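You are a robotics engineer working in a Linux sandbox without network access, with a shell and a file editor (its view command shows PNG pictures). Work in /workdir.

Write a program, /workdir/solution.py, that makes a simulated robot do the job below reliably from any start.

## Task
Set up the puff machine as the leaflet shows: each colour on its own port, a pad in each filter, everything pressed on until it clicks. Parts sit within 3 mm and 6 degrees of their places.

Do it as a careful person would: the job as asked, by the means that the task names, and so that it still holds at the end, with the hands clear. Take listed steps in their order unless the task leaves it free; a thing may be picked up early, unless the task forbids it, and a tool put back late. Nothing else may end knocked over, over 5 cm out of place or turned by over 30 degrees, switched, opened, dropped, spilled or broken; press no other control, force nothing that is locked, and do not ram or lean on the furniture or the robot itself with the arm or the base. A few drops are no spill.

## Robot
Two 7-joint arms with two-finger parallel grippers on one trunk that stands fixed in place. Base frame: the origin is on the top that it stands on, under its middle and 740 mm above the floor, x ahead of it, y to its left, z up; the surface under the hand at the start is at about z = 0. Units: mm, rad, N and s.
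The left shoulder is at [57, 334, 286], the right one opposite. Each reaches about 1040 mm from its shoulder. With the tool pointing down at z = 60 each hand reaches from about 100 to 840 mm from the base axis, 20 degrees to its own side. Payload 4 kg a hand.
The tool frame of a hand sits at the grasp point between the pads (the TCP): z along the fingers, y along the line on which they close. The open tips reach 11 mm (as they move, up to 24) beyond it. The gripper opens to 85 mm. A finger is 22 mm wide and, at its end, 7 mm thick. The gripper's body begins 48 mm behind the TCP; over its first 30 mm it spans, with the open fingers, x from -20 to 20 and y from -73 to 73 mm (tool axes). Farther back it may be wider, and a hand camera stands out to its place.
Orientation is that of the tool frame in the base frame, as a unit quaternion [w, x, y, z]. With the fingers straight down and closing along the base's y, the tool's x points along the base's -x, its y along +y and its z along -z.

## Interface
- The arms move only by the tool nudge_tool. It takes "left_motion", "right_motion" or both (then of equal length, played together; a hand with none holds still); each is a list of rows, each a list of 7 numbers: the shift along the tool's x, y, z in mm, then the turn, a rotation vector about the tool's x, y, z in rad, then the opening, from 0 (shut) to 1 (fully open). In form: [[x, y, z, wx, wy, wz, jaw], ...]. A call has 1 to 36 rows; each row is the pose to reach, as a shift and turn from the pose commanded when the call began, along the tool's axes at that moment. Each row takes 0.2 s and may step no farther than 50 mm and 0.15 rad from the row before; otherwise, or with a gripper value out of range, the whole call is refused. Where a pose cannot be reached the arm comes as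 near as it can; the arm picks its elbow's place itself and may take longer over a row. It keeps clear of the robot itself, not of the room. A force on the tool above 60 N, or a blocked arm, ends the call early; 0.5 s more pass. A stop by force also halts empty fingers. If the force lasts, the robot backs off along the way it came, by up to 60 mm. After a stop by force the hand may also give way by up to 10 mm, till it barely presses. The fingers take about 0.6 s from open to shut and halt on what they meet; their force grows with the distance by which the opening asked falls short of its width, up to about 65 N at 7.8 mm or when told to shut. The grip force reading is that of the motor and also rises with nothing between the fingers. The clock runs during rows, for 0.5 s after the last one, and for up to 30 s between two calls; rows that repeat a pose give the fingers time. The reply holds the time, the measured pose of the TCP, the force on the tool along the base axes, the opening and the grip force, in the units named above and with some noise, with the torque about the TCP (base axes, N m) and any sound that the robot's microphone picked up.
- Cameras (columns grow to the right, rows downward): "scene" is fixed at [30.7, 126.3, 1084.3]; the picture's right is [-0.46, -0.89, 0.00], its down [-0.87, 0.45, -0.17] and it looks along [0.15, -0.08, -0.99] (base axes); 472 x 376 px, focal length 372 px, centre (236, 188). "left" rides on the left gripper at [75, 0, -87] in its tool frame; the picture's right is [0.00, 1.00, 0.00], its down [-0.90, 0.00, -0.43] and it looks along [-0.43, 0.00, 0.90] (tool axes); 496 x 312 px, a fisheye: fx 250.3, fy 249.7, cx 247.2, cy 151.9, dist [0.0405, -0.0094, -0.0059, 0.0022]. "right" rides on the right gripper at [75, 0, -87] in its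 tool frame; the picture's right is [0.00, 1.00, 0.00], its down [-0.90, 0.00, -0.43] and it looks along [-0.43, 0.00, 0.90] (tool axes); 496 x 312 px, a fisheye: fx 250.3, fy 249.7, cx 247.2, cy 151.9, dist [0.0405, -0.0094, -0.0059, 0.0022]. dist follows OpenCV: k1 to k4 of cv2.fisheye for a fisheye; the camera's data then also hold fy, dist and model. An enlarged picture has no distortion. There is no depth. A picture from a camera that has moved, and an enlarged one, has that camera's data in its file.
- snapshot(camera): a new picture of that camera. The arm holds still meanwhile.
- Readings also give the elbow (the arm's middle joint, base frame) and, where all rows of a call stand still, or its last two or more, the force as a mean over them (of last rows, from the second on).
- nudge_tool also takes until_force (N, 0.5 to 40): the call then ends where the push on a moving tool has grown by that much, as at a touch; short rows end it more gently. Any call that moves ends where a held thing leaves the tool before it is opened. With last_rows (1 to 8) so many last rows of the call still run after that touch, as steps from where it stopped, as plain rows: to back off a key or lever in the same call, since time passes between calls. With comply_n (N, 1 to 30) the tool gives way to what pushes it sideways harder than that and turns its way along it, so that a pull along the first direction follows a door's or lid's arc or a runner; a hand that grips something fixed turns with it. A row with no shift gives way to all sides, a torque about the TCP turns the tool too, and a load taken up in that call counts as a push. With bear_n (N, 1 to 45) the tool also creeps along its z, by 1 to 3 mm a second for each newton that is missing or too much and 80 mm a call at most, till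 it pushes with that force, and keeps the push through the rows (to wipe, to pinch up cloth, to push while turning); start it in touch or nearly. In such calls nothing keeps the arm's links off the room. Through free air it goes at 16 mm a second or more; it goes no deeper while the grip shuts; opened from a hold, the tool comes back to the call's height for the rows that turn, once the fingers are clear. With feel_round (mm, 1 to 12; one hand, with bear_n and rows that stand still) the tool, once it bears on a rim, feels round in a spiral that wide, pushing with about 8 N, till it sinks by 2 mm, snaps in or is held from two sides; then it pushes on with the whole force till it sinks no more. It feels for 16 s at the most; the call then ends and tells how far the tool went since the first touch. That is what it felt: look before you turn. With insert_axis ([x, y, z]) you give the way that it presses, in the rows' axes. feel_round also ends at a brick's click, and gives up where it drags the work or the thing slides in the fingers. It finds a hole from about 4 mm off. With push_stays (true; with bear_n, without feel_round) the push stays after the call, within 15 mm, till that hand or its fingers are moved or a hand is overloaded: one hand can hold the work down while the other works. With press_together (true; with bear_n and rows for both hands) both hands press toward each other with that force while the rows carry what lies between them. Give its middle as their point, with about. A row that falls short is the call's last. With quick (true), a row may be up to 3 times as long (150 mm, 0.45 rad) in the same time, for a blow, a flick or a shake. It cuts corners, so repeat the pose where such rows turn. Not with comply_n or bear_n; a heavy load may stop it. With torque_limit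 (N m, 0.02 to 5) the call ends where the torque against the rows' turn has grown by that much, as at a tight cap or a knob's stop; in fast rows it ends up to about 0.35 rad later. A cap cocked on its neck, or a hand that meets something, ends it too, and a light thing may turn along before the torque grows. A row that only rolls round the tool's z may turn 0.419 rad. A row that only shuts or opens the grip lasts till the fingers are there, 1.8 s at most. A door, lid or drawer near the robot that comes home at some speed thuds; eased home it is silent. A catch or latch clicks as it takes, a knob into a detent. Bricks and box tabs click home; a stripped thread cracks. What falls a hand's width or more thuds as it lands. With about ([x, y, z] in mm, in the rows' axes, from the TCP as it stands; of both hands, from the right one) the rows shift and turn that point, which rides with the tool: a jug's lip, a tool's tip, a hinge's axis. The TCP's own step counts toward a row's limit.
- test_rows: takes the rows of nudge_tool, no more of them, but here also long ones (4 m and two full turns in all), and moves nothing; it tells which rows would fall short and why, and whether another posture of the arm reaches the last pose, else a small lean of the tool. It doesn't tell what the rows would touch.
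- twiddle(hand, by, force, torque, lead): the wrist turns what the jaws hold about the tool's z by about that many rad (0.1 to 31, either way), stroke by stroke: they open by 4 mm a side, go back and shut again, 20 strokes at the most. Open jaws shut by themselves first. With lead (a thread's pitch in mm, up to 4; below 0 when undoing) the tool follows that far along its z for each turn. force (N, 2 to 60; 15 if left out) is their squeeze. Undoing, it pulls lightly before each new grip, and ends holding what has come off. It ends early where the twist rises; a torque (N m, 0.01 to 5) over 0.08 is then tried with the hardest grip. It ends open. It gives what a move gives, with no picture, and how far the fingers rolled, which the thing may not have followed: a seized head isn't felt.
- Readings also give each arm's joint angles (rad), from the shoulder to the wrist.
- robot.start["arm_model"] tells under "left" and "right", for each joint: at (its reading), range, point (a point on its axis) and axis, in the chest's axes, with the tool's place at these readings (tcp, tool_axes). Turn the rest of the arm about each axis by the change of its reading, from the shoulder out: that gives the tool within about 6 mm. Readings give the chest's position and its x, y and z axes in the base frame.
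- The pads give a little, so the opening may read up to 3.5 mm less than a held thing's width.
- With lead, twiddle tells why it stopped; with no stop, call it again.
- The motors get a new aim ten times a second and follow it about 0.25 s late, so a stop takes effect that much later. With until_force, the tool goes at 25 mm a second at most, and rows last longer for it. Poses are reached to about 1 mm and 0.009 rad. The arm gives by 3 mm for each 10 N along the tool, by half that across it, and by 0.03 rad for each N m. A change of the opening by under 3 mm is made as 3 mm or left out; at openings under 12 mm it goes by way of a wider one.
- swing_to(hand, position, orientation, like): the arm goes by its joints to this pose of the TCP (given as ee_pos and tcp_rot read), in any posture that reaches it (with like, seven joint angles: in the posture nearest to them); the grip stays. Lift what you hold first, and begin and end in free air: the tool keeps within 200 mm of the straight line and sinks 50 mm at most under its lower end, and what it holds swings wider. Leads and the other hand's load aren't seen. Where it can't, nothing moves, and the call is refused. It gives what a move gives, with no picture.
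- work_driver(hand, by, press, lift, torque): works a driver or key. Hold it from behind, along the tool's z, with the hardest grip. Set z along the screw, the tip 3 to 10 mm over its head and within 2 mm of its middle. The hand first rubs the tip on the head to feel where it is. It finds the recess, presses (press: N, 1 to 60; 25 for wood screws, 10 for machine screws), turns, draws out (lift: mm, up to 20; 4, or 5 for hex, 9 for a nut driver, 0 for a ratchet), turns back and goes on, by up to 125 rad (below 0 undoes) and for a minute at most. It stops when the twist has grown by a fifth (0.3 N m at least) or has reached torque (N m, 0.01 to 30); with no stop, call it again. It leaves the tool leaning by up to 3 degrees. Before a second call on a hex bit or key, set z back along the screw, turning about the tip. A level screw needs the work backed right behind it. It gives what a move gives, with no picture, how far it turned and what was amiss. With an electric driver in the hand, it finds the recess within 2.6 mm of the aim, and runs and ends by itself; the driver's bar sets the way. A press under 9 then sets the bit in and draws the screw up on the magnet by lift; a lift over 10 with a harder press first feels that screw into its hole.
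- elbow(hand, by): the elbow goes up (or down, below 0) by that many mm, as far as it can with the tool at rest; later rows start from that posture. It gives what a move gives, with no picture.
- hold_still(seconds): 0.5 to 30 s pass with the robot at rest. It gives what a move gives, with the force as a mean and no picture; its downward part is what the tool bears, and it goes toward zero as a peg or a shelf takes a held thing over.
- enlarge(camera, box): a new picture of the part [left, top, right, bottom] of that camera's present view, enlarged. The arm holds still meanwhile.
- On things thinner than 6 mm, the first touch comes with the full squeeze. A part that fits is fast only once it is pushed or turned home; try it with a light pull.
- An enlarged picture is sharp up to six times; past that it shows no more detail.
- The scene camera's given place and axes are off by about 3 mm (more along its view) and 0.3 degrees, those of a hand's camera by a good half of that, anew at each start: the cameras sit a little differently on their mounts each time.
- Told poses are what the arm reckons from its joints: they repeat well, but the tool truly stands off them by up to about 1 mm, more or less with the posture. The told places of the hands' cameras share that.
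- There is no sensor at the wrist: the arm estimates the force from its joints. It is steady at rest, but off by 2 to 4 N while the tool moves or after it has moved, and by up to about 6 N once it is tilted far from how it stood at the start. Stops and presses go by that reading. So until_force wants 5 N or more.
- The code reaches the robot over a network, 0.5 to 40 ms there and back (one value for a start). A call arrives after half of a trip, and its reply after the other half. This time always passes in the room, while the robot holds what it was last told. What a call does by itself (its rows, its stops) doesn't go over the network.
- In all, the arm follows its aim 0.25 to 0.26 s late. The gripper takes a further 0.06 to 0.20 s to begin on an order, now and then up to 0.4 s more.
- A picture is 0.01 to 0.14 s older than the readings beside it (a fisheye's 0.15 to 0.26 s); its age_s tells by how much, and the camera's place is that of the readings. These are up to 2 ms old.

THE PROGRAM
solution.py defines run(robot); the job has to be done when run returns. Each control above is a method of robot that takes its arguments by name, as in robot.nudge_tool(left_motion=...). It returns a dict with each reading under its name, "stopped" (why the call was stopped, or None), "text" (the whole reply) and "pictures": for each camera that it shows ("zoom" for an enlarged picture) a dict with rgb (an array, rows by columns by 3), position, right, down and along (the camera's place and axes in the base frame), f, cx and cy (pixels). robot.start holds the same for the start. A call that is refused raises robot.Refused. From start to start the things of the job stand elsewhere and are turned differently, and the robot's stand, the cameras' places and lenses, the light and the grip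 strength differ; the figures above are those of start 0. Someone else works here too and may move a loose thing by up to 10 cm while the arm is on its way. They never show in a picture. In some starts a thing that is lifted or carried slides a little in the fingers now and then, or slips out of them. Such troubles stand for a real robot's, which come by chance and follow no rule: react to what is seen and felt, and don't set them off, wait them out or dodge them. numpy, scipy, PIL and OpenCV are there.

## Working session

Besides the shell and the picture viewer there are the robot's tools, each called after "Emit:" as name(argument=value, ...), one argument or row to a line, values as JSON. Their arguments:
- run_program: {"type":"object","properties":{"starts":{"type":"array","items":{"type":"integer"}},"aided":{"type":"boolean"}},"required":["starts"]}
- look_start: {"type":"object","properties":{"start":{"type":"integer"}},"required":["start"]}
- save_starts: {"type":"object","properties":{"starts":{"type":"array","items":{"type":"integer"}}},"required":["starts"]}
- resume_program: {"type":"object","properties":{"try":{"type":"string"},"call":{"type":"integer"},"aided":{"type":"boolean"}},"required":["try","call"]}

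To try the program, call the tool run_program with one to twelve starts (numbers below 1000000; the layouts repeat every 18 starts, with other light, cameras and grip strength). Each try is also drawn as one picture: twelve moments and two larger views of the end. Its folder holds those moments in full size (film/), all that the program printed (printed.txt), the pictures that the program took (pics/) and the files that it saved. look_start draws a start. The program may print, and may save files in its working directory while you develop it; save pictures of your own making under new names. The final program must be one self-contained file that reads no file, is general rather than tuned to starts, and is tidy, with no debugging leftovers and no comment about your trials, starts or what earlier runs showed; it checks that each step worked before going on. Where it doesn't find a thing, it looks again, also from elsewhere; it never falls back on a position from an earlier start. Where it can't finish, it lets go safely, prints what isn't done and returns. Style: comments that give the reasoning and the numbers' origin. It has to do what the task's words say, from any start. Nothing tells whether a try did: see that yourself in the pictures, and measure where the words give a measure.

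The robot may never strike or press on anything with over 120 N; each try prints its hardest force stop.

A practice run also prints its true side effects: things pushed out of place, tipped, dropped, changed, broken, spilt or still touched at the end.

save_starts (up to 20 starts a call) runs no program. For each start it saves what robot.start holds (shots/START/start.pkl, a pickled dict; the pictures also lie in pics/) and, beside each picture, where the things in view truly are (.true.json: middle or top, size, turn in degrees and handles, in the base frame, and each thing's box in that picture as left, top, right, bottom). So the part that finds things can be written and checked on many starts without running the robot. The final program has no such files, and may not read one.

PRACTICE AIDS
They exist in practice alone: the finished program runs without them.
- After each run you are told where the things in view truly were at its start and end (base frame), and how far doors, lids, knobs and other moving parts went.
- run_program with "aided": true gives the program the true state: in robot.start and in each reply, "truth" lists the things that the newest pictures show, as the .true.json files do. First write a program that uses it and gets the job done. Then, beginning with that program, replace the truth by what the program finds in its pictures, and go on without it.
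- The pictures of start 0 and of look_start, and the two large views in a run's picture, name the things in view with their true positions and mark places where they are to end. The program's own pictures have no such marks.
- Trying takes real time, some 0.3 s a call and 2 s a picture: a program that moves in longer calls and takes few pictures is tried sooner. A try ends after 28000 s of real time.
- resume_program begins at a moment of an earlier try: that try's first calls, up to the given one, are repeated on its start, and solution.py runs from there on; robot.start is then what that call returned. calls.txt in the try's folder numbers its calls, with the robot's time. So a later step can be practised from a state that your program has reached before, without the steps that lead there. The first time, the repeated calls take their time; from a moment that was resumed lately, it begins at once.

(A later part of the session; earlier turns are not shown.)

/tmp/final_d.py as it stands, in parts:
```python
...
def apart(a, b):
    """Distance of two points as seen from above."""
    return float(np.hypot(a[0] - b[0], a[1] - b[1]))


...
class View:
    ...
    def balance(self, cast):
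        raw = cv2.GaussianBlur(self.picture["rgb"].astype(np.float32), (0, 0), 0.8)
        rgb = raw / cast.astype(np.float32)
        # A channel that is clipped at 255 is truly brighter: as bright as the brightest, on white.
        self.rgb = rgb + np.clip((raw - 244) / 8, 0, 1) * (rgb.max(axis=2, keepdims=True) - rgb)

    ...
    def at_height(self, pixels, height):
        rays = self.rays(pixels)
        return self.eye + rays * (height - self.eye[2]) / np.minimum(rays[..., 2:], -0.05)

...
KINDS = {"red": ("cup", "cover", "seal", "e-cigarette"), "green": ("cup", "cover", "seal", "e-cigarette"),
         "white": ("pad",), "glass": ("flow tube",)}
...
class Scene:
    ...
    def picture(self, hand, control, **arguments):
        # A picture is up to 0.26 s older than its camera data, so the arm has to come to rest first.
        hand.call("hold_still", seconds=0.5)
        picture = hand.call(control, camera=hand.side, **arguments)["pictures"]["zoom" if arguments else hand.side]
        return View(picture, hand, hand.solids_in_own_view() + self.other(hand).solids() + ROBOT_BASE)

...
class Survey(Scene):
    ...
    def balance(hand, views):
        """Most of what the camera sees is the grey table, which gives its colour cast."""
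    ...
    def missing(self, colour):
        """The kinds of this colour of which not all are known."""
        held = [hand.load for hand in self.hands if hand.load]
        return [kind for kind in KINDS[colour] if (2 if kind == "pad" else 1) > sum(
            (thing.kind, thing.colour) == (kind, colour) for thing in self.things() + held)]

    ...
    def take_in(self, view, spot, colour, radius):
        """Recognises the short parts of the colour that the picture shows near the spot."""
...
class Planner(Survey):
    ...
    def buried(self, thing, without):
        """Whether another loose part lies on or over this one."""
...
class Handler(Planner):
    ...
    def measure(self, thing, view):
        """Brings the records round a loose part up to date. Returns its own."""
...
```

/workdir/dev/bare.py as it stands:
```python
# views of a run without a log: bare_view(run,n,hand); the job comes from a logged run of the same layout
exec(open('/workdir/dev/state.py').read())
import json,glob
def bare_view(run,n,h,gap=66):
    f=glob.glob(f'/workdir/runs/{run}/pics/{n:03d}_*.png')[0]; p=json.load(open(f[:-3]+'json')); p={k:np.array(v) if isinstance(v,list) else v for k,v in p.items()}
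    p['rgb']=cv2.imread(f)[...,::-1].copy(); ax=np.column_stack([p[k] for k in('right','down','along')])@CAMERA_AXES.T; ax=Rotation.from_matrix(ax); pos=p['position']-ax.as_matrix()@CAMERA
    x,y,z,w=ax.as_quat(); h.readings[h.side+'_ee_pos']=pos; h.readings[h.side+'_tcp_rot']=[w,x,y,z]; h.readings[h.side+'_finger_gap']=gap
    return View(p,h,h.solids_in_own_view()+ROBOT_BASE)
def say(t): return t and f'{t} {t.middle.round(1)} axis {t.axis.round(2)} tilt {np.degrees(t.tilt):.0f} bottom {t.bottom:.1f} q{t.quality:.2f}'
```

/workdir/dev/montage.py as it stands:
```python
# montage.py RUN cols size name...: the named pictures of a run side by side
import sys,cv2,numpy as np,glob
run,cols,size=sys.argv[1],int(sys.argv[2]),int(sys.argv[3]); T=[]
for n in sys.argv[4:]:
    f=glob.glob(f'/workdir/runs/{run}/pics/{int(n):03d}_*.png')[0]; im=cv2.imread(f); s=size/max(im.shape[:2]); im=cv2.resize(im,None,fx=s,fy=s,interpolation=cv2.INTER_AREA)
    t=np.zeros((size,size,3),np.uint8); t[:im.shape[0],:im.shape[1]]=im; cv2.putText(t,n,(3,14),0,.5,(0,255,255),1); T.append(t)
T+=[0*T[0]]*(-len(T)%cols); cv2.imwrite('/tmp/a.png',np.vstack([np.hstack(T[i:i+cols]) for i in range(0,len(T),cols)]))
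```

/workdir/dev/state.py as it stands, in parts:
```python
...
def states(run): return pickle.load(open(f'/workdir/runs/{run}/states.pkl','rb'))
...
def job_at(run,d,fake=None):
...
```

Emit:
run_program(
  starts=[8010,8011,8012,8013,8014,8015,8016,8017,8018,8019,8020,8023],
)

```text
start 8010: the program ran to its end; ended at 732 s after 470 calls; force stops 0; side effects: none; picture: runs/030_start8010/film.png
truly, at the start (base frame, mm): filter pad middle [234.0, 426.0, 7.0], turned 8.0 degrees; filter pad middle [345.0, -349.0, 7.0], turned 5.0 degrees; green filter cup middle [369.0, 257.0, 15.0], turned 35.0 degrees; green filter cover middle [146.0, -19.0, 15.0], turned -99.0 degrees; green seal middle [419.0, -344.0, 10.0], turned 125.0 degrees; green e-cigarette middle [336.0, 433.0, 56.0], turned -87.0 degrees; red filter cup middle [214.0, -291.0, 15.0], turned 24.0 degrees; red filter cover middle [155.0, 64.0, 15.0], turned -119.0 degrees; red seal middle [396.0, 391.0, 9.0], turned -121.0 degrees; red e-cigarette middle [407.0, -178.0, 56.0], turned -94.0 degrees; flow tube middle [404.0, -223.0, 58.0], turned -94.0 degrees; puff machine leaflet middle [631.0, 219.0, 133.0], turned -86.0 degrees; parts block middle [410.0, -134.0, 12.0], turned -94.0 degrees; parts block middle [338.0, 388.0, 12.0], turned -87.0 degrees
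truly, at the end (base frame, mm): filter pad middle [315.0, 178.0, 75.0], turned 18.0 degrees; green filter cup middle [315.0, 178.0, 59.0], turned 50.0 degrees; green filter cover middle [315.0, 178.0, 83.0], turned -149.0 degrees; green seal middle [315.0, 178.0, 101.0], turned -159.0 degrees; green e-cigarette middle [315.0, 177.0, 151.0], turned -177.0 degrees; red filter cup middle [315.0, 92.0, 59.0], turned -12.0 degrees; red filter cover middle [315.0, 92.0, 83.0], turned -124.0 degrees; red seal middle [315.0, 92.0, 101.0], turned 52.0 degrees; red e-cigarette middle [315.0, 92.0, 151.0], turned -91.0 degrees; flow tube middle [315.0, 16.0, 90.0], turned -112.0 degrees
Trying again: the pad does not sit at its place.

start 8011: the program ran to its end; ended at 1153 s after 594 calls; force stops 0; side effects: none; picture: runs/030_start8011/film.png
truly, at the start (base frame, mm): filter pad middle [367.0, 121.0, 7.0], turned 73.0 degrees; filter pad middle [381.0, -150.0, 7.0], turned -52.0 degrees; green filter cup middle [262.0, 101.0, 15.0], turned 151.0 degrees; green filter cover middle [155.0, -447.0, 15.0], turned 128.0 degrees; green seal middle [248.0, -354.0, 10.0], turned 156.0 degrees; green e-cigarette middle [300.0, 270.0, 56.0], turned -90.0 degrees; red filter cup middle [367.0, -194.0, 15.0], turned 25.0 degrees; red filter cover middle [158.0, -12.0, 15.0], turned 11.0 degrees; red seal middle [361.0, 112.0, 23.0], turned 179.0 degrees; red e-cigarette middle [289.0, -392.0, 56.0], turned -92.0 degrees; flow tube middle [287.0, -437.0, 58.0], turned -92.0 degrees; puff machine leaflet middle [584.0, -68.0, 133.0], turned -82.0 degrees; parts block middle [290.0, -347.0, 12.0], turned -92.0 degrees; parts block middle [300.0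, 225.0, 12.0], turned -90.0 degrees
truly, at the end (base frame, mm): filter pad middle [352.0, 139.0, 7.0], turned 76.0 degrees; filter pad middle [265.0, -57.0, 75.0], turned -95.0 degrees; green filter cup middle [265.0, 28.0, 59.0], turned 89.0 degrees; green filter cover middle [155.0, -447.0, 15.0], turned 128.0 degrees; green seal middle [248.0, -354.0, 10.0], turned 156.0 degrees; green e-cigarette middle [300.0, 270.0, 56.0], turned -90.0 degrees; red filter cup middle [265.0, -58.0, 59.0], turned 45.0 degrees; red filter cover middle [265.0, -58.0, 83.0], turned 36.0 degrees; red seal middle [265.0, -58.0, 101.0], turned 79.0 degrees; red e-cigarette middle [265.0, -57.0, 151.0], turned -100.0 degrees; flow tube middle [265.0, -134.0, 90.0], turned -107.0 degrees; puff machine leaflet middle [584.0, -68.0, 133.0], turned -82.0 degrees; parts block middle [300.0, 225.0, 12.0], turned -90.0 degrees
Trying again: the fingers shut to 36.0 mm on the pad.
Trying again: the pad is no longer where it was.
Trying again: the pad is not to be seen.
Trying again: seen from close by, the red seal has no room for the left hand.
Trying again: no hand has room to take the pad.
Trying again: no hand has room to take the pad.
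Trying again: no hand has room to take the pad.
Trying again: no hand has room to take the pad.
Trying again: no hand has room to take the pad.
Trying again: seen from close by, the pad has no room for the left hand.
Not done: the pad over the green port.
Not done: the cover over the green port.
Not done: the seal over the green port.
Not done: the e-cigarette over the green port.

start 8012: the program ran to its end; ended at 843 s after 553 calls; force stops 0; side effects: none; picture: runs/030_start8012/film.png
truly, at the start (base frame, mm): filter pad middle [810.0, 112.0, 7.0], turned 59.0 degrees; filter pad middle [196.0, 82.0, 7.0], turned 126.0 degrees; green filter cup middle [722.0, -94.0, 15.0], turned 15.0 degrees; green filter cover middle [532.0, 208.0, 15.0], turned -65.0 degrees; green seal middle [596.0, -22.0, 9.0], turned 82.0 degrees; green e-cigarette middle [910.0, 7.0, 56.0], turned 174.0 degrees; red filter cup middle [646.0, 109.0, 15.0], turned 165.0 degrees; red filter cover middle [916.0, -159.0, 15.0], turned 156.0 degrees; red seal middle [706.0, 56.0, 9.0], turned 43.0 degrees; red e-cigarette middle [209.0, -109.0, 56.0], turned -155.0 degrees; flow tube middle [168.0, -128.0, 58.0], turned -155.0 degrees; puff machine leaflet middle [602.0, -278.0, 133.0], turned 169.0 degrees; parts block middle [249.0, -90.0, 12.0], turned -155.0 degrees
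truly, at the end (base frame, mm): green filter cup middle [628.0, 35.0, 59.0], turned 15.0 degrees; green filter cover middle [628.0, 35.0, 83.0], turned -40.0 degrees; green seal middle [628.0, 35.0, 101.0], turned 135.0 degrees; green e-cigarette middle [629.0, 35.0, 151.0], turned -170.0 degrees; red filter cup middle [542.0, 35.0, 59.0], turned 139.0 degrees; red filter cover middle [542.0, 35.0, 83.0], turned 131.0 degrees; red seal middle [542.0, 35.0, 101.0], turned 133.0 degrees; red e-cigarette middle [542.0, 35.0, 151.0], turned -153.0 degrees; flow tube middle [466.0, 35.0, 90.0], turned -107.0 degrees
Trying again: the fingers shut to 36.0 mm on the pad.
Trying again: the pad is no longer where it was.
Trying again: the red seal does not show in the fingers.

start 8013: the program ran to its end; ended at 743 s after 463 calls; force stops 0; side effects: none; picture: runs/030_start8013/film.png
truly, at the start (base frame, mm): filter pad middle [508.0, 16.0, 7.0], turned 128.0 degrees; filter pad middle [211.0, -300.0, 7.0], turned 155.0 degrees; green filter cup middle [516.0, 65.0, 15.0], turned 172.0 degrees; green filter cover middle [465.0, -137.0, 15.0], turned -27.0 degrees; green seal middle [420.0, -368.0, 10.0], turned 90.0 degrees; green e-cigarette middle [274.0, 344.0, 56.0], turned -69.0 degrees; red filter cup middle [474.0, -30.0, 15.0], turned -39.0 degrees; red filter cover middle [219.0, -57.0, 15.0], turned -161.0 degrees; red seal middle [283.0, 428.0, 9.0], turned 29.0 degrees; red e-cigarette middle [342.0, -364.0, 56.0], turned -96.0 degrees; flow tube middle [337.0, -409.0, 58.0], turned -96.0 degrees; parts block middle [348.0, -320.0, 12.0], turned -96.0 degrees; puff machine leaflet middle [659.0, -39.0, 133.0], turned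 -90.0 degrees; parts block middle [290.0, 302.0, 12.0], turned -69.0 degrees
truly, at the end (base frame, mm): filter pad middle [316.0, -8.0, 75.0], turned 89.0 degrees; filter pad middle [314.0, 78.0, 75.0], turned 161.0 degrees; green filter cup middle [315.0, 78.0, 59.0], turned -167.0 degrees; green filter cover middle [315.0, 78.0, 83.0], turned 33.0 degrees; green seal middle [315.0, 78.0, 101.0], turned -160.0 degrees; green e-cigarette middle [315.0, 78.0, 151.0], turned -67.0 degrees; red filter cup middle [315.0, -8.0, 59.0], turned -88.0 degrees; red filter cover middle [315.0, -8.0, 83.0], turned -160.0 degrees; red seal middle [315.0, -8.0, 101.0], turned 47.0 degrees; red e-cigarette middle [315.0, -8.0, 152.0], turned -103.0 degrees; flow tube middle [315.0, -84.0, 90.0], turned -91.0 degrees
Trying again: the fingers shut to 0.0 mm on the red cup.
Trying again: the red cup is no longer where it was.

start 8014: the program ran to its end; ended at 772 s after 485 calls; force stops 0; side effects: none; picture: runs/030_start8014/film.png
truly, at the start (base frame, mm): filter pad middle [139.0, 274.0, 7.0], turned 132.0 degrees; filter pad middle [260.0, -237.0, 7.0], turned -122.0 degrees; green filter cup middle [354.0, 247.0, 16.0], turned -166.0 degrees; green filter cover middle [169.0, 188.0, 15.0], turned -83.0 degrees; green seal middle [346.0, -362.0, 10.0], turned 12.0 degrees; green e-cigarette middle [330.0, 412.0, 56.0], turned -76.0 degrees; red filter cup middle [267.0, -324.0, 15.0], turned 41.0 degrees; red filter cover middle [459.0, 129.0, 15.0], turned -40.0 degrees; red seal middle [195.0, 375.0, 9.0], turned -68.0 degrees; red e-cigarette middle [482.0, -102.0, 56.0], turned -69.0 degrees; flow tube middle [497.0, -145.0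, 58.0], turned -69.0 degrees; parts block middle [466.0, -60.0, 12.0], turned -69.0 degrees; puff machine leaflet middle [653.0, 85.0, 133.0], turned -87.0 degrees; parts block middle [341.0, 368.0, 12.0], turned -76.0 degrees
truly, at the end (base frame, mm): filter pad middle [315.0, 178.0, 75.0], turned 118.0 degrees; filter pad middle [315.0, 92.0, 75.0], turned -136.0 degrees; green filter cup middle [315.0, 178.0, 59.0], turned 168.0 degrees; green filter cover middle [315.0, 178.0, 83.0], turned -82.0 degrees; green seal middle [315.0, 178.0, 101.0], turned -167.0 degrees; green e-cigarette middle [315.0, 178.0, 152.0], turned -71.0 degrees; red filter cup middle [315.0, 92.0, 59.0], turned 54.0 degrees; red filter cover middle [315.0, 92.0, 83.0], turned -55.0 degrees; red seal middle [315.0, 92.0, 101.0], turned -130.0 degrees; red e-cigarette middle [315.0, 92.0, 151.0], turned -14.0 degrees; flow tube middle [315.0, 16.0, 90.0], turned -12.0 degrees
Trying again: the fingers shut to 0.0 mm on the red cup.
Trying again: the red cup is no longer where it was.

start 8015: the program ran to its end; ended at 813 s after 492 calls; force stops 0; side effects: none; picture: runs/030_start8015/film.png
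truly, at the start (base frame, mm): filter pad middle [112.0, 200.0, 7.0], turned 67.0 degrees; filter pad middle [184.0, -181.0, 7.0], turned 121.0 degrees; green filter cup middle [435.0, -23.0, 15.0], turned 33.0 degrees; green filter cover middle [437.0, 99.0, 15.0], turned 138.0 degrees; green seal middle [324.0, -67.0, 9.0], turned -49.0 degrees; green e-cigarette middle [332.0, 403.0, 56.0], turned -98.0 degrees; red filter cup middle [232.0, -46.0, 15.0], turned -170.0 degrees; red filter cover middle [440.0, 310.0, 15.0], turned -153.0 degrees; red seal middle [171.0, 192.0, 9.0], turned 0.0 degrees; red e-cigarette middle [291.0, -265.0, 56.0], turned -82.0 degrees; flow tube middle [298.0, -310.0, 58.0], turned -82.0 degrees; puff machine leaflet middle [611.0, 167.0, 133.0], turned -83.0 degrees; parts block middle [325.0, 359.0, 12.0], turned -98.0 degrees; parts block middle [285.0, -221.0, 12.0], turned -82.0 degrees
truly, at the end (base frame, mm): filter pad middle [314.0, 178.0, 75.0], turned 42.0 degrees; filter pad middle [314.0, 92.0, 75.0], turned 121.0 degrees; green filter cup middle [315.0, 178.0, 59.0], turned 73.0 degrees; green filter cover middle [315.0, 178.0, 83.0], turned 148.0 degrees; green seal middle [315.0, 178.0, 101.0], turned -90.0 degrees; green e-cigarette middle [315.0, 178.0, 151.0], turned -92.0 degrees; red filter cup middle [315.0, 92.0, 59.0], turned -58.0 degrees; red filter cover middle [315.0, 92.0, 83.0], turned -158.0 degrees; red seal middle [315.0, 92.0, 101.0], turned -21.0 degrees; red e-cigarette middle [315.0, 92.0, 151.0], turned -101.0 degrees; flow tube middle [315.0, 16.0, 90.0], turned -100.0 degrees
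Trying again: the fingers shut to 0.0 mm on the red cup.
Trying again: the red cup is no longer where it was.

start 8016: the program ran to its end; ended at 679 s after 444 calls; force stops 0; side effects: none; picture: runs/030_start8016/film.png
truly, at the start (base frame, mm): filter pad middle [175.0, 218.0, 7.0], turned -147.0 degrees; filter pad middle [188.0, -18.0, 7.0], turned 52.0 degrees; green filter cup middle [208.0, 211.0, 15.0], turned -49.0 degrees; green filter cover middle [425.0, 57.0, 15.0], turned -158.0 degrees; green seal middle [345.0, -348.0, 10.0], turned 121.0 degrees; green e-cigarette middle [364.0, 434.0, 56.0], turned -85.0 degrees; red filter cup middle [211.0, 92.0, 15.0], turned 97.0 degrees; red filter cover middle [195.0, 498.0, 15.0], turned 60.0 degrees; red seal middle [446.0, 231.0, 9.0], turned 168.0 degrees; red e-cigarette middle [453.0, -186.0, 56.0], turned -52.0 degrees; flow tube middle [481.0, -222.0, 58.0], turned -52.0 degrees; puff machine leaflet middle [576.0, 176.0, 133.0], turned -90.0 degrees; parts block middle [367.0, 389.0, 12.0], turned -85.0 degrees; parts block middle [425.0, -151.0, 12.0], turned -52.0 degrees
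truly, at the end (base frame, mm): filter pad middle [314.0, 92.0, 75.0], turned -177.0 degrees; green filter cup middle [315.0, 178.0, 59.0], turned -43.0 degrees; green filter cover middle [315.0, 178.0, 83.0], turned -139.0 degrees; green seal middle [315.0, 178.0, 101.0], turned -143.0 degrees; green e-cigarette middle [315.0, 178.0, 151.0], turned -106.0 degrees; red filter cup middle [315.0, 92.0, 59.0], turned 99.0 degrees; red filter cover middle [315.0, 92.0, 83.0], turned 94.0 degrees; red seal middle [315.0, 92.0, 101.0], turned 67.0 degrees; red e-cigarette middle [315.0, 92.0, 151.0], turned -14.0 degrees; flow tube middle [315.0, 16.0, 90.0], turned -51.0 degrees

start 8017: the program ran to its end; ended at 777 s after 472 calls; force stops 0; side effects: none; picture: runs/030_start8017/film.png
truly, at the start (base frame, mm): filter pad middle [229.0, 361.0, 7.0], turned -77.0 degrees; filter pad middle [128.0, -36.0, 7.0], turned 71.0 degrees; green filter cup middle [196.0, 132.0, 15.0], turned 153.0 degrees; green filter cover middle [430.0, 24.0, 15.0], turned -15.0 degrees; green seal middle [216.0, -114.0, 10.0], turned -123.0 degrees; green e-cigarette middle [480.0, 328.0, 56.0], turned -109.0 degrees; red filter cup middle [488.0, -163.0, 15.0], turned 41.0 degrees; red filter cover middle [428.0, 107.0, 15.0], turned -121.0 degrees; red seal middle [168.0, 57.0, 9.0], turned 17.0 degrees; red e-cigarette middle [424.0, -190.0, 56.0], turned -94.0 degrees; flow tube middle [420.0, -235.0, 58.0], turned -94.0 degrees; parts block middle [427.0, -145.0, 12.0], turned -94.0 degrees; parts block middle [466.0, 286.0, 12.0], turned -109.0 degrees; puff machine leaflet middle [665.0, 58.0, 133.0], turned -89.0 degrees
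truly, at the end (base frame, mm): filter pad middle [316.0, -8.0, 75.0], turned 77.0 degrees; green filter cup middle [315.0, 78.0, 59.0], turned 153.0 degrees; green filter cover middle [315.0, 78.0, 83.0], turned -14.0 degrees; green seal middle [315.0, 78.0, 101.0], turned -44.0 degrees; green e-cigarette middle [315.0, 78.0, 152.0], turned -109.0 degrees; red filter cup middle [315.0, -8.0, 59.0], turned 1.0 degrees; red filter cover middle [315.0, -8.0, 83.0], turned -121.0 degrees; red seal middle [315.0, -8.0, 101.0], turned -13.0 degrees; red e-cigarette middle [315.0, -8.0, 151.0], turned -54.0 degrees; flow tube middle [315.0, -84.0, 90.0], turned -71.0 degrees
Trying again: the fingers shut to 0.0 mm on the green cover.
Trying again: the green cover is no longer where it was.

start 8018: the program ran to its end; ended at 751 s after 462 calls; force stops 0; side effects: none; picture: runs/030_start8018/film.png
truly, at the start (base frame, mm): filter pad middle [126.0, 160.0, 7.0], turned 164.0 degrees; filter pad middle [355.0, -408.0, 7.0], turned -152.0 degrees; green filter cup middle [246.0, 319.0, 15.0], turned 51.0 degrees; green filter cover middle [96.0, -450.0, 15.0], turned 120.0 degrees; green seal middle [217.0, -297.0, 9.0], turned 18.0 degrees; green e-cigarette middle [348.0, 244.0, 56.0], turned -92.0 degrees; red filter cup middle [357.0, -512.0, 15.0], turned -1.0 degrees; red filter cover middle [160.0, -10.0, 15.0], turned -139.0 degrees; red seal middle [420.0, -16.0, 9.0], turned 7.0 degrees; red e-cigarette middle [243.0, -350.0, 56.0], turned -103.0 degrees; flow tube middle [233.0, -394.0, 58.0], turned -103.0 degrees; puff machine leaflet middle [584.0, -12.0, 133.0], turned -99.0 degrees; parts block middle [346.0, 199.0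, 12.0], turned -92.0 degrees; parts block middle [253.0, -306.0, 12.0], turned -103.0 degrees
truly, at the end (base frame, mm): filter pad middle [315.0, -58.0, 75.0], turned 94.0 degrees; filter pad middle [315.0, 27.0, 76.0], turned -161.0 degrees; green filter cup middle [315.0, 28.0, 59.0], turned 66.0 degrees; green filter cover middle [315.0, 27.0, 83.0], turned 125.0 degrees; green seal middle [315.0, 27.0, 102.0], turned 75.0 degrees; green e-cigarette middle [315.0, 27.0, 152.0], turned -93.0 degrees; red filter cup middle [315.0, -58.0, 59.0], turned -37.0 degrees; red filter cover middle [315.0, -58.0, 83.0], turned -135.0 degrees; red seal middle [315.0, -58.0, 101.0], turned -29.0 degrees; red e-cigarette middle [315.0, -58.0, 152.0], turned -132.0 degrees; flow tube middle [315.0, -134.0, 90.0], turned -111.0 degrees
Trying again: the fingers shut to 24.1 mm on the green seal.

start 8019: the program ran to its end; ended at 801 s after 488 calls; force stops 0; side effects: none; picture: runs/030_start8019/film.png
truly, at the start (base frame, mm): filter pad middle [172.0, 318.0, 7.0], turned -110.0 degrees; filter pad middle [478.0, -293.0, 7.0], turned 164.0 degrees; green filter cup middle [267.0, 276.0, 15.0], turned -164.0 degrees; green filter cover middle [167.0, -163.0, 15.0], turned 8.0 degrees; green seal middle [193.0, -314.0, 10.0], turned -12.0 degrees; green e-cigarette middle [382.0, 299.0, 56.0], turned -92.0 degrees; red filter cup middle [158.0, 58.0, 15.0], turned -159.0 degrees; red filter cover middle [266.0, 184.0, 15.0], turned -2.0 degrees; red seal middle [183.0, 213.0, 9.0], turned -27.0 degrees; red e-cigarette middle [302.0, -342.0, 56.0], turned -97.0 degrees; flow tube middle [297.0, -387.0, 58.0], turned -97.0 degrees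; puff machine leaflet middle [552.0, 72.0, 133.0], turned -98.0 degrees; parts block middle [381.0, 254.0, 12.0], turned -92.0 degrees; parts block middle [308.0, -298.0, 12.0], turned -97.0 degrees
truly, at the end (base frame, mm): filter pad middle [315.0, 79.0, 75.0], turned -115.0 degrees; filter pad middle [315.0, -8.0, 75.0], turned -106.0 degrees; green filter cup middle [315.0, 78.0, 59.0], turned 111.0 degrees; green filter cover middle [315.0, 78.0, 83.0], turned 8.0 degrees; green seal middle [315.0, 78.0, 101.0], turned 45.0 degrees; green e-cigarette middle [315.0, 79.0, 151.0], turned -165.0 degrees; red filter cup middle [315.0, -8.0, 59.0], turned -156.0 degrees; red filter cover middle [315.0, -8.0, 83.0], turned 7.0 degrees; red seal middle [315.0, -8.0, 101.0], turned 101.0 degrees; red e-cigarette middle [315.0, -8.0, 151.0], turned -100.0 degrees; flow tube middle [314.0, -84.0, 90.0], turned -113.0 degrees
Trying again: the fingers shut to 0.0 mm on the green cup.
Trying again: the green cup is no longer where it was.

start 8020: the program ran to its end; ended at 741 s after 476 calls; force stops 0; side effects: none; picture: runs/030_start8020/film.png
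truly, at the start (base frame, mm): filter pad middle [218.0, 35.0, 7.0], turned -170.0 degrees; filter pad middle [209.0, -199.0, 7.0], turned -93.0 degrees; green filter cup middle [417.0, 405.0, 15.0], turned -67.0 degrees; green filter cover middle [174.0, -82.0, 15.0], turned -13.0 degrees; green seal middle [322.0, -414.0, 10.0], turned 57.0 degrees; green e-cigarette middle [396.0, 286.0, 56.0], turned -79.0 degrees; red filter cup middle [428.0, -223.0, 15.0], turned 76.0 degrees; red filter cover middle [262.0, 258.0, 15.0], turned -109.0 degrees; red seal middle [445.0, 95.0, 9.0], turned 134.0 degrees; red e-cigarette middle [320.0, -273.0, 56.0], turned -89.0 degrees; flow tube middle [321.0, -318.0, 58.0], turned -89.0 degrees; puff machine leaflet middle [641.0, 90.0, 133.0], turned -96.0 degrees; parts block middle [405.0, 241.0, 12.0], turned -79.0 degrees; parts block middle [319.0, -228.0, 12.0], turned -89.0 degrees
truly, at the end (base frame, mm): filter pad middle [315.0, 128.0, 75.0], turned -155.0 degrees; filter pad middle [315.0, 42.0, 75.0], turned -96.0 degrees; green filter cup middle [315.0, 128.0, 59.0], turned -107.0 degrees; green filter cover middle [315.0, 128.0, 83.0], turned -73.0 degrees; green seal middle [315.0, 128.0, 101.0], turned -160.0 degrees; green e-cigarette middle [315.0, 128.0, 151.0], turned -137.0 degrees; red filter cup middle [315.0, 42.0, 59.0], turned 72.0 degrees; red filter cover middle [315.0, 42.0, 83.0], turned -94.0 degrees; red seal middle [315.0, 42.0, 101.0], turned 47.0 degrees; red e-cigarette middle [315.0, 42.0, 151.0], turned -56.0 degrees; flow tube middle [315.0, -34.0, 90.0], turned -97.0 degrees

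start 8023: the program ran to its end; ended at 744 s after 490 calls; force stops 0; side effects: none; picture: runs/030_start8023/film.png
truly, at the start (base frame, mm): filter pad middle [137.0, 173.0, 7.0], turned 162.0 degrees; filter pad middle [489.0, -413.0, 7.0], turned -108.0 degrees; green filter cup middle [410.0, -204.0, 15.0], turned -131.0 degrees; green filter cover middle [139.0, -409.0, 15.0], turned -141.0 degrees; green seal middle [197.0, -616.0, 10.0], turned 28.0 degrees; green e-cigarette middle [403.0, 89.0, 56.0], turned -119.0 degrees; red filter cup middle [207.0, -248.0, 15.0], turned 1.0 degrees; red filter cover middle [148.0, -132.0, 15.0], turned 98.0 degrees; red seal middle [137.0, 135.0, 9.0], turned -109.0 degrees; red e-cigarette middle [343.0, -531.0, 56.0], turned -94.0 degrees; flow tube middle [339.0, -576.0, 58.0], turned -94.0 degrees; puff machine leaflet middle [599.0, -137.0, 133.0], turned -84.0 degrees; parts block middle [382.0, 49.0, 12.0], turned -119.0 degrees; parts block middle [346.0, -486.0, 12.0], turned -94.0 degrees
truly, at the end (base frame, mm): filter pad middle [315.0, -122.0, 75.0], turned 166.0 degrees; filter pad middle [316.0, -208.0, 75.0], turned -37.0 degrees; green filter cup middle [315.0, -122.0, 59.0], turned -159.0 degrees; green filter cover middle [315.0, -122.0, 83.0], turned -156.0 degrees; green seal middle [315.0, -122.0, 101.0], turned -20.0 degrees; green e-cigarette middle [315.0, -122.0, 151.0], turned -155.0 degrees; red filter cup middle [315.0, -208.0, 59.0], turned 13.0 degrees; red filter cover middle [315.0, -208.0, 83.0], turned 133.0 degrees; red seal middle [315.0, -208.0, 101.0], turned 67.0 degrees; red e-cigarette middle [315.0, -208.0, 151.0], turned 25.0 degrees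; flow tube middle [315.0, -284.0, 90.0], turned 10.0 degrees
Trying again: the right hand was stopped on its way: stopped in row 13 (right hand): the held thing left the tool; the commanded pose is now the measured one.
```

```bash
cd /workdir; ls runs/030_start8011/pics | grep png | tr '\n' ' '; echo; sed -n 140,191p src/d_arm.py; sed -n 140,242p src/h_scene.py
```

```text
000_left.png 000_right.png 000_scene.png 014_left.png 018_left.png 021_left.png 025_left.png 038_right.png 041_right.png 045_right.png 049_right.png 056_zoom.png 059_zoom.png 063_zoom.png 067_zoom.png 070_zoom.png 075_zoom.png 078_right.png 086_zoom.png 090_zoom.png 093_zoom.png 098_zoom.png 101_zoom.png 105_zoom.png 107_left.png 111_zoom.png 117_zoom.png 122_zoom.png 126_zoom.png 130_zoom.png 135_zoom.png 140_zoom.png 144_zoom.png 151_zoom.png 161_zoom.png 178_zoom.png 185_zoom.png 195_zoom.png 213_zoom.png 221_zoom.png 231_zoom.png 237_zoom.png 246_zoom.png 255_zoom.png 262_zoom.png 273_left.png 276_zoom.png 279_zoom.png 282_left.png 286_zoom.png 289_zoom.png 292_left.png 296_left.png 299_left.png 303_zoom.png 306_zoom.png 312_right.png 315_right.png 319_right.png 322_right.png 326_right.png 332_left.png 337_left.png 341_zoom.png 344_zoom.png 348_zoom.png 351_left.png 354_zoom.png 357_zoom.png 361_left.png 364_left.png 368_left.png 371_left.png 374_zoom.png 377_zoom.png 382_right.png 386_right.png 390_zoom.png 395_zoom.png 403_left.png 408_right.png 411_zoom.png 414_zoom.png 417_right.png 423_left.png 428_left.png 432_zoom.png 435_zoom.png 438_zoom.png 442_left.png 445_zoom.png 448_zoom.png 452_zoom.png 458_zoom.png 462_zoom.png 466_zoom.png 470_zoom.png 474_zoom.png 480_zoom.png 488_zoom.png 508_zoom.png 517_zoom.png 531_zoom.png 538_zoom.png 553_zoom.png 563_zoom.png 586_zoom.png 592_zoom.png 601_zoom.png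 619_zoom.png 623_zoom.png 632_zoom.png 646_zoom.png 650_zoom.png 
            position, axes = next_position, next_axes
        while steps:
            # Rows count from the measured pose, so each call also takes out the last one's error.
            position, axes = self.pose
            rows = []
            while steps and len(rows) < 36:
                row = np.r_[axes.T @ (steps[0][0] - position), Rotation.from_matrix(axes.T @ steps[0][1]).as_rotvec()]
                step = row - (rows[-1] if rows else 0)
                excess = max(np.linalg.norm(step[:3]) / 49.5, np.linalg.norm(step[3:]) / 0.148)
                if rows and excess > 1:
                    break
                if excess > 4:
                    return "fell short"
                rows.append(row - step * (1 - 1 / excess) if excess > 1 else row)
                if excess <= 1:
                    steps.pop(0)
            motion = [[*map(float, row), self.opening / FULL_GAP] for row in rows]
            stopped = self.call("nudge_tool", **{f"{self.side}_motion": motion}, **options)["stopped"]
            if stopped:
                return stopped
            if steps and np.linalg.norm(self.pose[0] - position - axes @ rows[-1][:3]) > 30:
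                return "fell short"
        return None

    def arc(self, start, end):
        """Poses from one set of joint angles to another with all joints turning evenly."""
        _, _, positions, axes = self.forward(np.linspace(start, end, 200))
        twists = Rotation.from_matrix(np.swapaxes(axes[:-1], 1, 2) @ axes[1:]).magnitude()
        rows = np.r_[0, np.cumsum(np.maximum(np.linalg.norm(np.diff(positions, axis=0), axis=1) / 43, twists / 0.115))]
        shares = np.interp(np.linspace(0, rows[-1], int(rows[-1]) + 2), rows, np.linspace(0, 1, 200))
        return start + shares[1:, None] * (end - start)

    def go(self, position, axes, **options):
        return self.follow([(position, axes)], **options)

    def shift(self, way, **options):
        position, axes = self.pose
        return self.go(position + way, axes, **options)

    def set_opening(self, opening):
        self.opening = float(np.clip(opening, 0, FULL_GAP))
        self.call("nudge_tool", **{f"{self.side}_motion": [[0, 0, 0, 0, 0, 0, self.opening / FULL_GAP]]})

    def swing(self, position, axes):
        """Goes by the joints into the planned posture. Tells whether it did."""
        x, y, z, w = Rotation.from_matrix(axes).as_quat()
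        like = self.joints(position, axes)[0] * self.signs
        try:
            return not self.call("swing_to", hand=self.side, position=position.tolist(),
                                 orientation=[float(w), float(x), float(y), float(z)], like=like.tolist())["stopped"]
        except Trouble:
            return False
                needed, best = least + 1, legs
        if best is None:
            raise Trouble(f"the {hand.side} hand has no clear way to {position.round()}")
        return best

    def rows_without_harm(self, space, hand, path):
        """How many steps of a path the creeping elbow keeps off walls, things and the joints' limits."""
        def strain(angles):
            room, outdoors = self.arm_room(space, hand, angles)
            return max(outdoors, 25 - room, 200 * (np.abs(angles) + 0.1 - JOINT_LIMITS).max(), 0)

        for k, actual in enumerate(hand.drift(zip(*hand.forward(path)[2:]))):
            if strain(actual) > strain(path[k]) + 12:
                return k
        return len(path)

    def travel(self, hand, position, axes, make_room=True):
        """Goes to a pose through free air, after the other hand has made room."""
        if make_room:
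            self.rest(self.other(hand))
        space = Space(ROBOT_BASE + self.solids() + self.other(hand).solids())
        # The arm lags its aim and so cuts corners; a repeated pose lets it catch up.
        path = np.vstack([[*leg, leg[-1]] for leg in self.route(space, hand, position, axes)])[:-1]
        while len(path):
            count = self.rows_without_harm(space, hand, path)
            if count < min(3, len(path)):       # a swing on the spot sets the elbow upright again
                hand.swing(*hand.pose)
                count = max(self.rows_without_harm(space, hand, path), 3)
            stretch, path = np.vstack([hand.joints(*hand.pose)[0], path[:count]]), path[count:]
            poses = list(zip(*hand.forward(stretch)[2:]))
            stopped = hand.follow(poses[1:])
            if stopped:
                if "blocked" in stopped:
                    reached = np.abs(stretch - hand.joints(*hand.pose)[0]).max(axis=1).argmin()
                    hand.follow(poses[max(reached - 3, 0):reached + 1][::-1])
                raise Trouble(f"the {hand.side} hand was stopped on its way: {stopped}")
        # The next move starts best with an upright elbow, but a swing would loosen the hold on a load.
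        upright = hand.forward(hand.joints(position, axes)[0])[0]
        if not hand.load and np.linalg.norm(hand.reading("elbow") - upright) > 75:
            hand.swing(position, axes)
        if np.linalg.norm(hand.pose[0] - position) > 10 or angle(hand.pose[1][:, 0], axes[:, 0]) > 0.1:
            raise Trouble(f"the {hand.side} hand did not get to {position.round()}")

    def picture(self, hand, control, **arguments):
        # A picture is up to 0.26 s older than its camera data, so the arm has to come to rest first.
        hand.call("hold_still", seconds=0.5)
        picture = hand.call(control, camera=hand.side, **arguments)["pictures"]["zoom" if arguments else hand.side]
        return View(picture, hand, hand.solids_in_own_view() + self.other(hand).solids() + ROBOT_BASE)

    def snapshot(self, hand):
        return self.picture(hand, "snapshot")

    def close_up(self, hand, points, margin):
        """An enlarged picture of the points with a margin (mm) round them."""
        position, axes = hand.pose
        local = ((np.atleast_2d(points) - position) @ axes - CAMERA) @ CAMERA_AXES
        distance = np.linalg.norm(local, axis=1, keepdims=True)
        pixels = (248, 154) + 255 * np.arccos(local[:, 2:] / distance) * unit(local[:, :2])
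        low, high = (pixels - 255 * margin / distance).min(axis=0), (pixels + 255 * margin / distance).max(axis=0)
        half = int(np.clip((high - low).max() / 2, 42, 155))       # six times is as sharp as it gets
        x, y = np.clip((low + high) / 2, half, np.array([496, 312]) - half).astype(int).tolist()
        return self.picture(hand, "enlarge", box=[x - half, y - half, x + half, y + half])

    def vantages(self, hand, spot, distance, rolls=12):
        """Poses that have the spot in the middle of the picture, with their joint angles and costs."""
        heading = np.arctan2(*(spot - hand.shoulder)[1::-1])
        leans, turns = np.array(list(itertools.product((0, 0.3, 0.6, 0.85, -0.3), np.arange(rolls) + 0.5))).T
        axes = about_z(heading) @ about_y(-leans) @ about_z(turns * 2 * np.pi / rolls) @ DOWN
        positions = spot - axes @ (CAMERA + distance * CAMERA_AXES[:, 2])
        angles, costs = hand.joints(positions, axes)
        slant = np.arccos(-(axes @ CAMERA_AXES[:, 2])[:, 2])
        return positions, axes, angles, costs + np.abs(leans) + ((slant - 0.45) / 0.3) ** 2

    def approach(self, spot, distance, unlike=(), hands=None):
        """Takes a camera to where it sees the spot well, if it can from another side than before."""
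        around = spot + np.array([0 * EZ] + [14 * level(a) for a in np.arange(8) * np.pi / 4])
        sight = Space(ROBOT_BASE + self.solids([thing for thing in self.things() if apart(thing.middle, spot) < 20]))
        around = around[sight.distance(around, 5) > 0]
        options = []
        for hand in hands or self.hands:
            now = hand.joints(*hand.pose)[0]
            resting = np.abs(now - self.rests[hand]).max() < 0.2
            for scale in (1, 1.3):
                for position, axes, angles, cost in zip(*self.vantages(hand, spot, scale * distance)):
                    eye = position + axes @ CAMERA
                    cost += 0.25 * np.abs(angles - now).max() + 0.5 * resting + 3 * (scale - 1)
                    cost += sum(6 * max(1 - angle(eye - spot, before - spot) / 0.7, 0) for before in unlike)
                    options.append((cost, hand, position, axes, angles, eye))
        spaces, best = {hand: self.obstacles(hand) for hand in self.hands}, (np.inf,)
        for cost, hand, position, axes, angles, eye in sorted(options, key=lambda option: option[0]):
            if cost >= best[0]:
                break
            cost += self.crowding(spaces[hand], hand, angles, FULL_GAP, tight=False)
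            cost += 8 * sight.hides(around, eye).mean() if len(around) else 0
            if cost < best[0]:
                best = (cost, hand, position, axes)
        if best[0] == np.inf:
            raise Trouble(f"no camera gets to see {spot.round()}")
        _, hand, position, axes = best
        if hand.load is None and hand.opening < FULL_GAP:
            hand.set_opening(FULL_GAP)
        self.travel(hand, position, axes)
        return hand
```

View /workdir/runs/030_start8011/film.png

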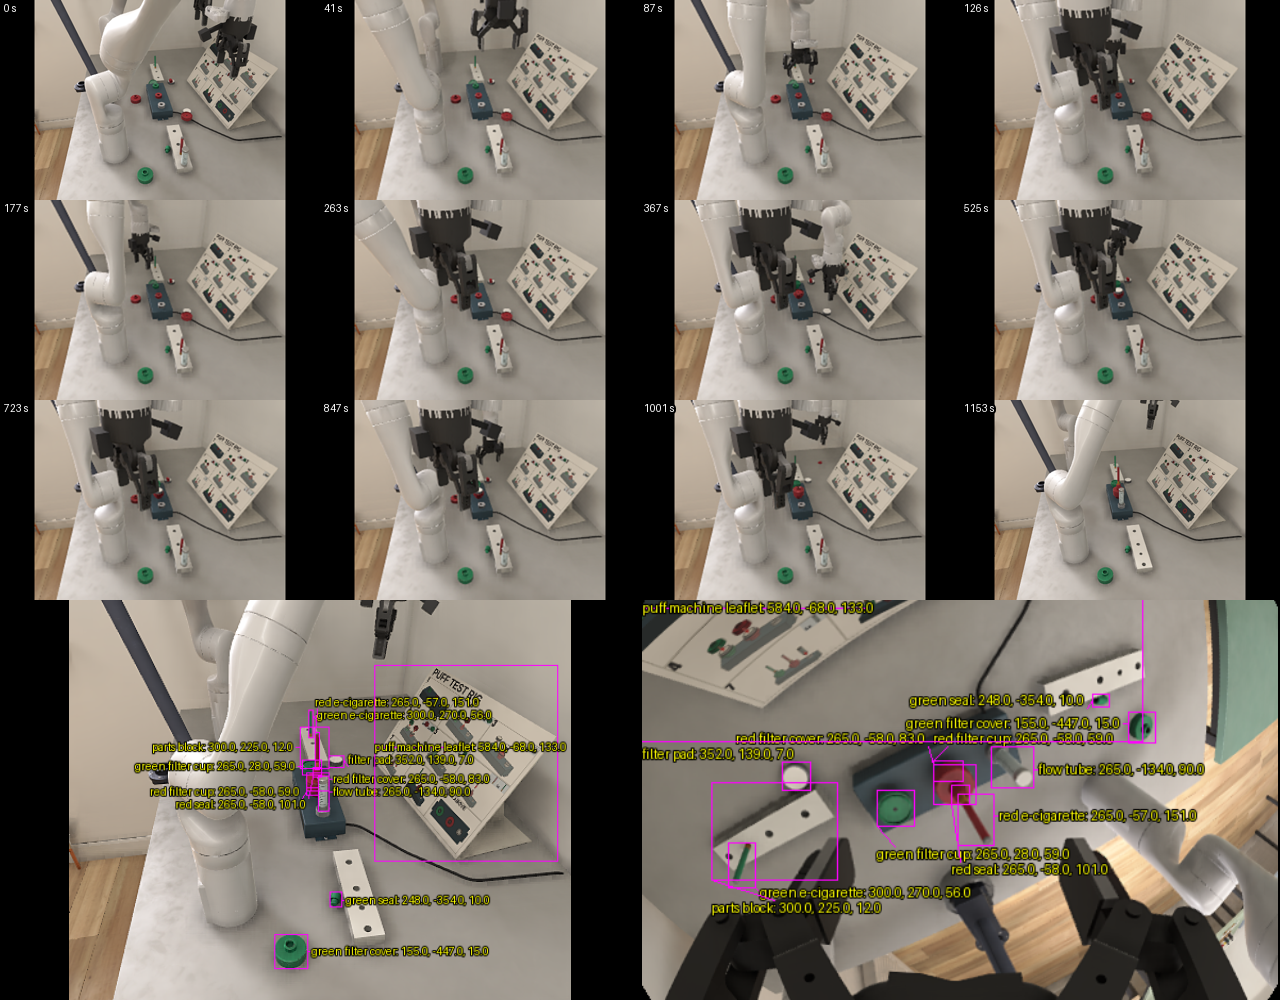

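```bash
cd /workdir; python dev/montage.py 030_start8011 5 264 111 117 122 126 130 135 140 144 221 246 262 276 279 303 341 344 445 448 452 458 462 466 470 474 480
```

```text
(no output)
```

View /tmp/a.png

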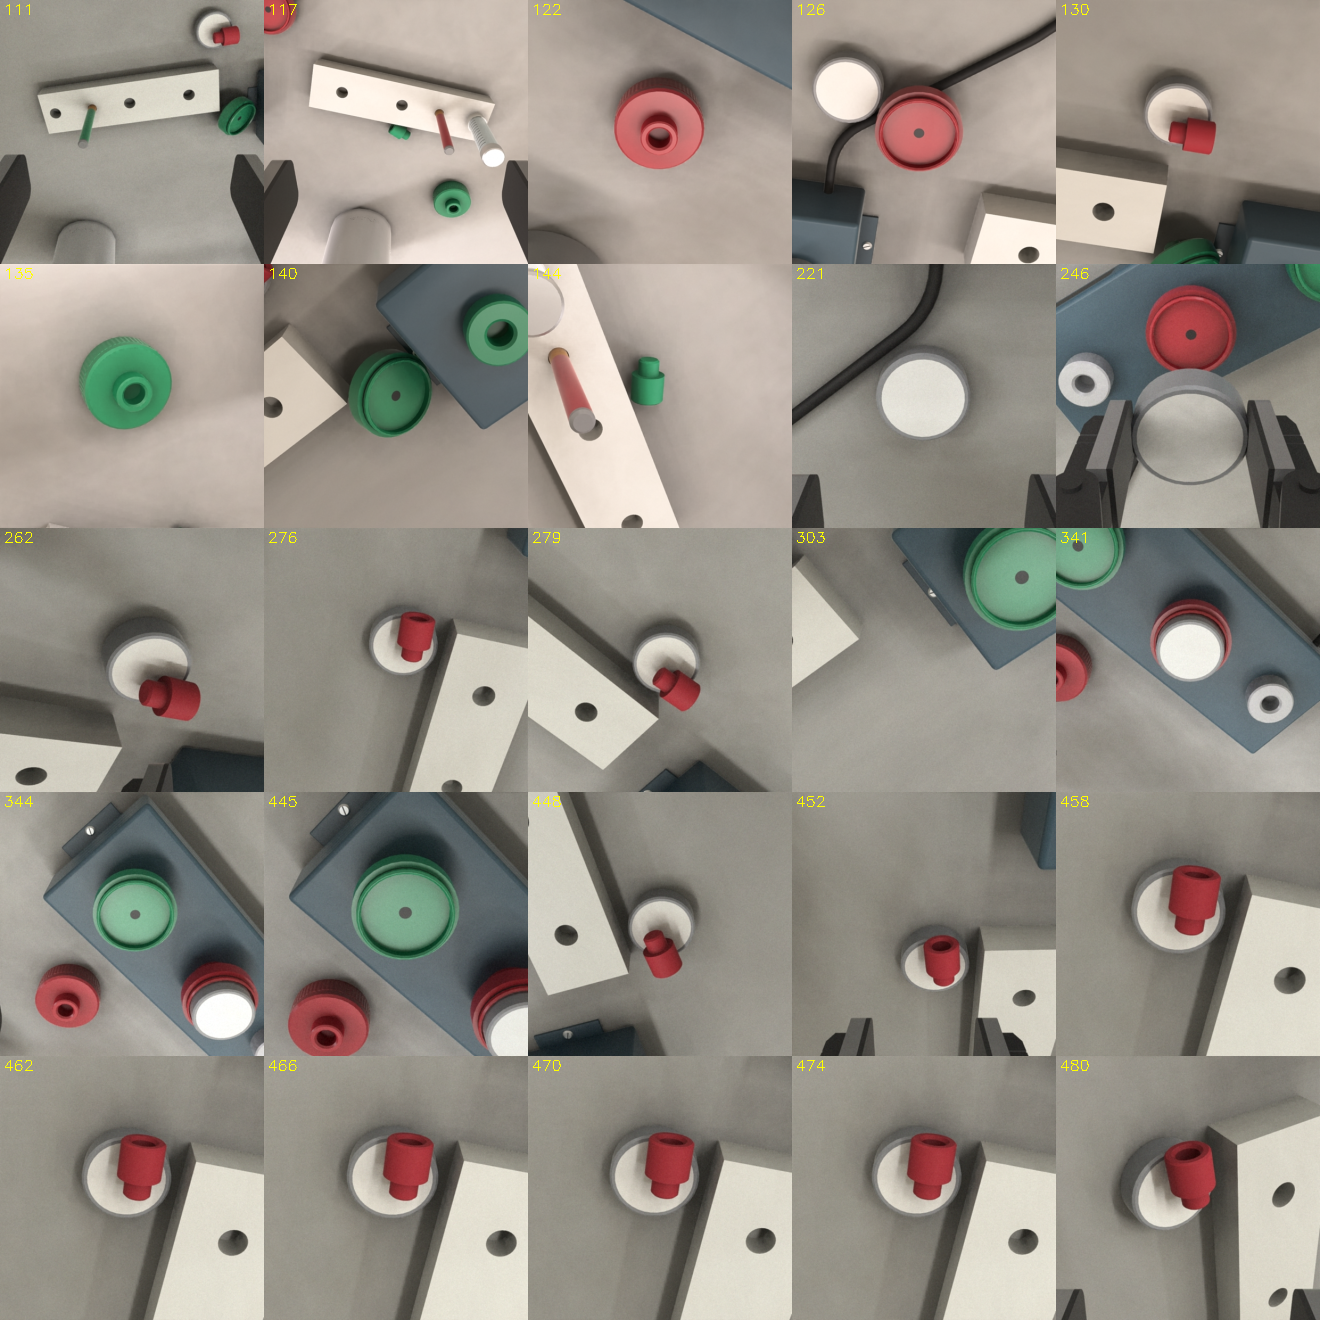

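```bash
cd /workdir; cat > /tmp/c7.py <<'E'
exec(open('/workdir/dev/bare.py').read())
run='020_start1'; R='030_start8011'
S=states(run)
d=[d for d in S if d['name']=='attempt'][0]; job=job_at(run,d)
near=lambda: [t for t in job.loose if apart(t.middle,np.array([360,120,0]))<60]
for t in near(): print('logged',say(t)); job.loose.remove(t)
h=job.hands[0]; h.camera_error=np.zeros(6); h.colour_cast=np.ones(3)
def view(n,gap=85):
    v=bare_view(R,n,h,gap); px=v.picture['rgb'][:40].reshape(-1,3).astype(float); v.balance(np.median(px/px.mean(1,keepdims=True),0)); return v
def show(s): print(s,'|'.join(say(t) for t in near()))
v=view(130); p=v.at_height(v.size/2,14)
for c in KINDS:
    if job.missing(c): job.take_in(v,p,c,45)
show(130)
pad=lambda:[t for t in near() if t.kind=='pad'][0]
print('buried',job.buried(pad(),()))
job.measure(pad(),view(262,56)); show(262); print('buried',job.buried(pad(),()))
job.loose.remove(pad())
for n in (276,279,448):
    v=view(n); p=v.at_height(v.size/2,14)
    for c in KINDS:
        if job.missing(c): job.take_in(v,p,c,45)
    show(n)
E
python /tmp/c7.py
```

```text
logged red seal [358.7 111.2  18.2] axis [ 0.01 -1.    0.02] tilt 89 bottom 8.7 q0.86
logged pad [367.  119.6  15.6] axis [-0.38  0.33  0.87] tilt 30 bottom -0.1 q0.56
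130 red seal [354.2 112.    9.4] axis [-0. -1. -0.] tilt 90 bottom 0.0 q0.85Traceback (most recent call last):
  File "/tmp/c7.py", line 16, in <module>
    print('buried',job.buried(pad(),()))
                              ~~~^^
  File "/tmp/c7.py", line 15, in <lambda>
    pad=lambda:[t for t in near() if t.kind=='pad'][0]
               ~~~~~~~~~~~~~~~~~~~~~~~~~~~~~~~~~~~~^^^
IndexError: list index out of range
```

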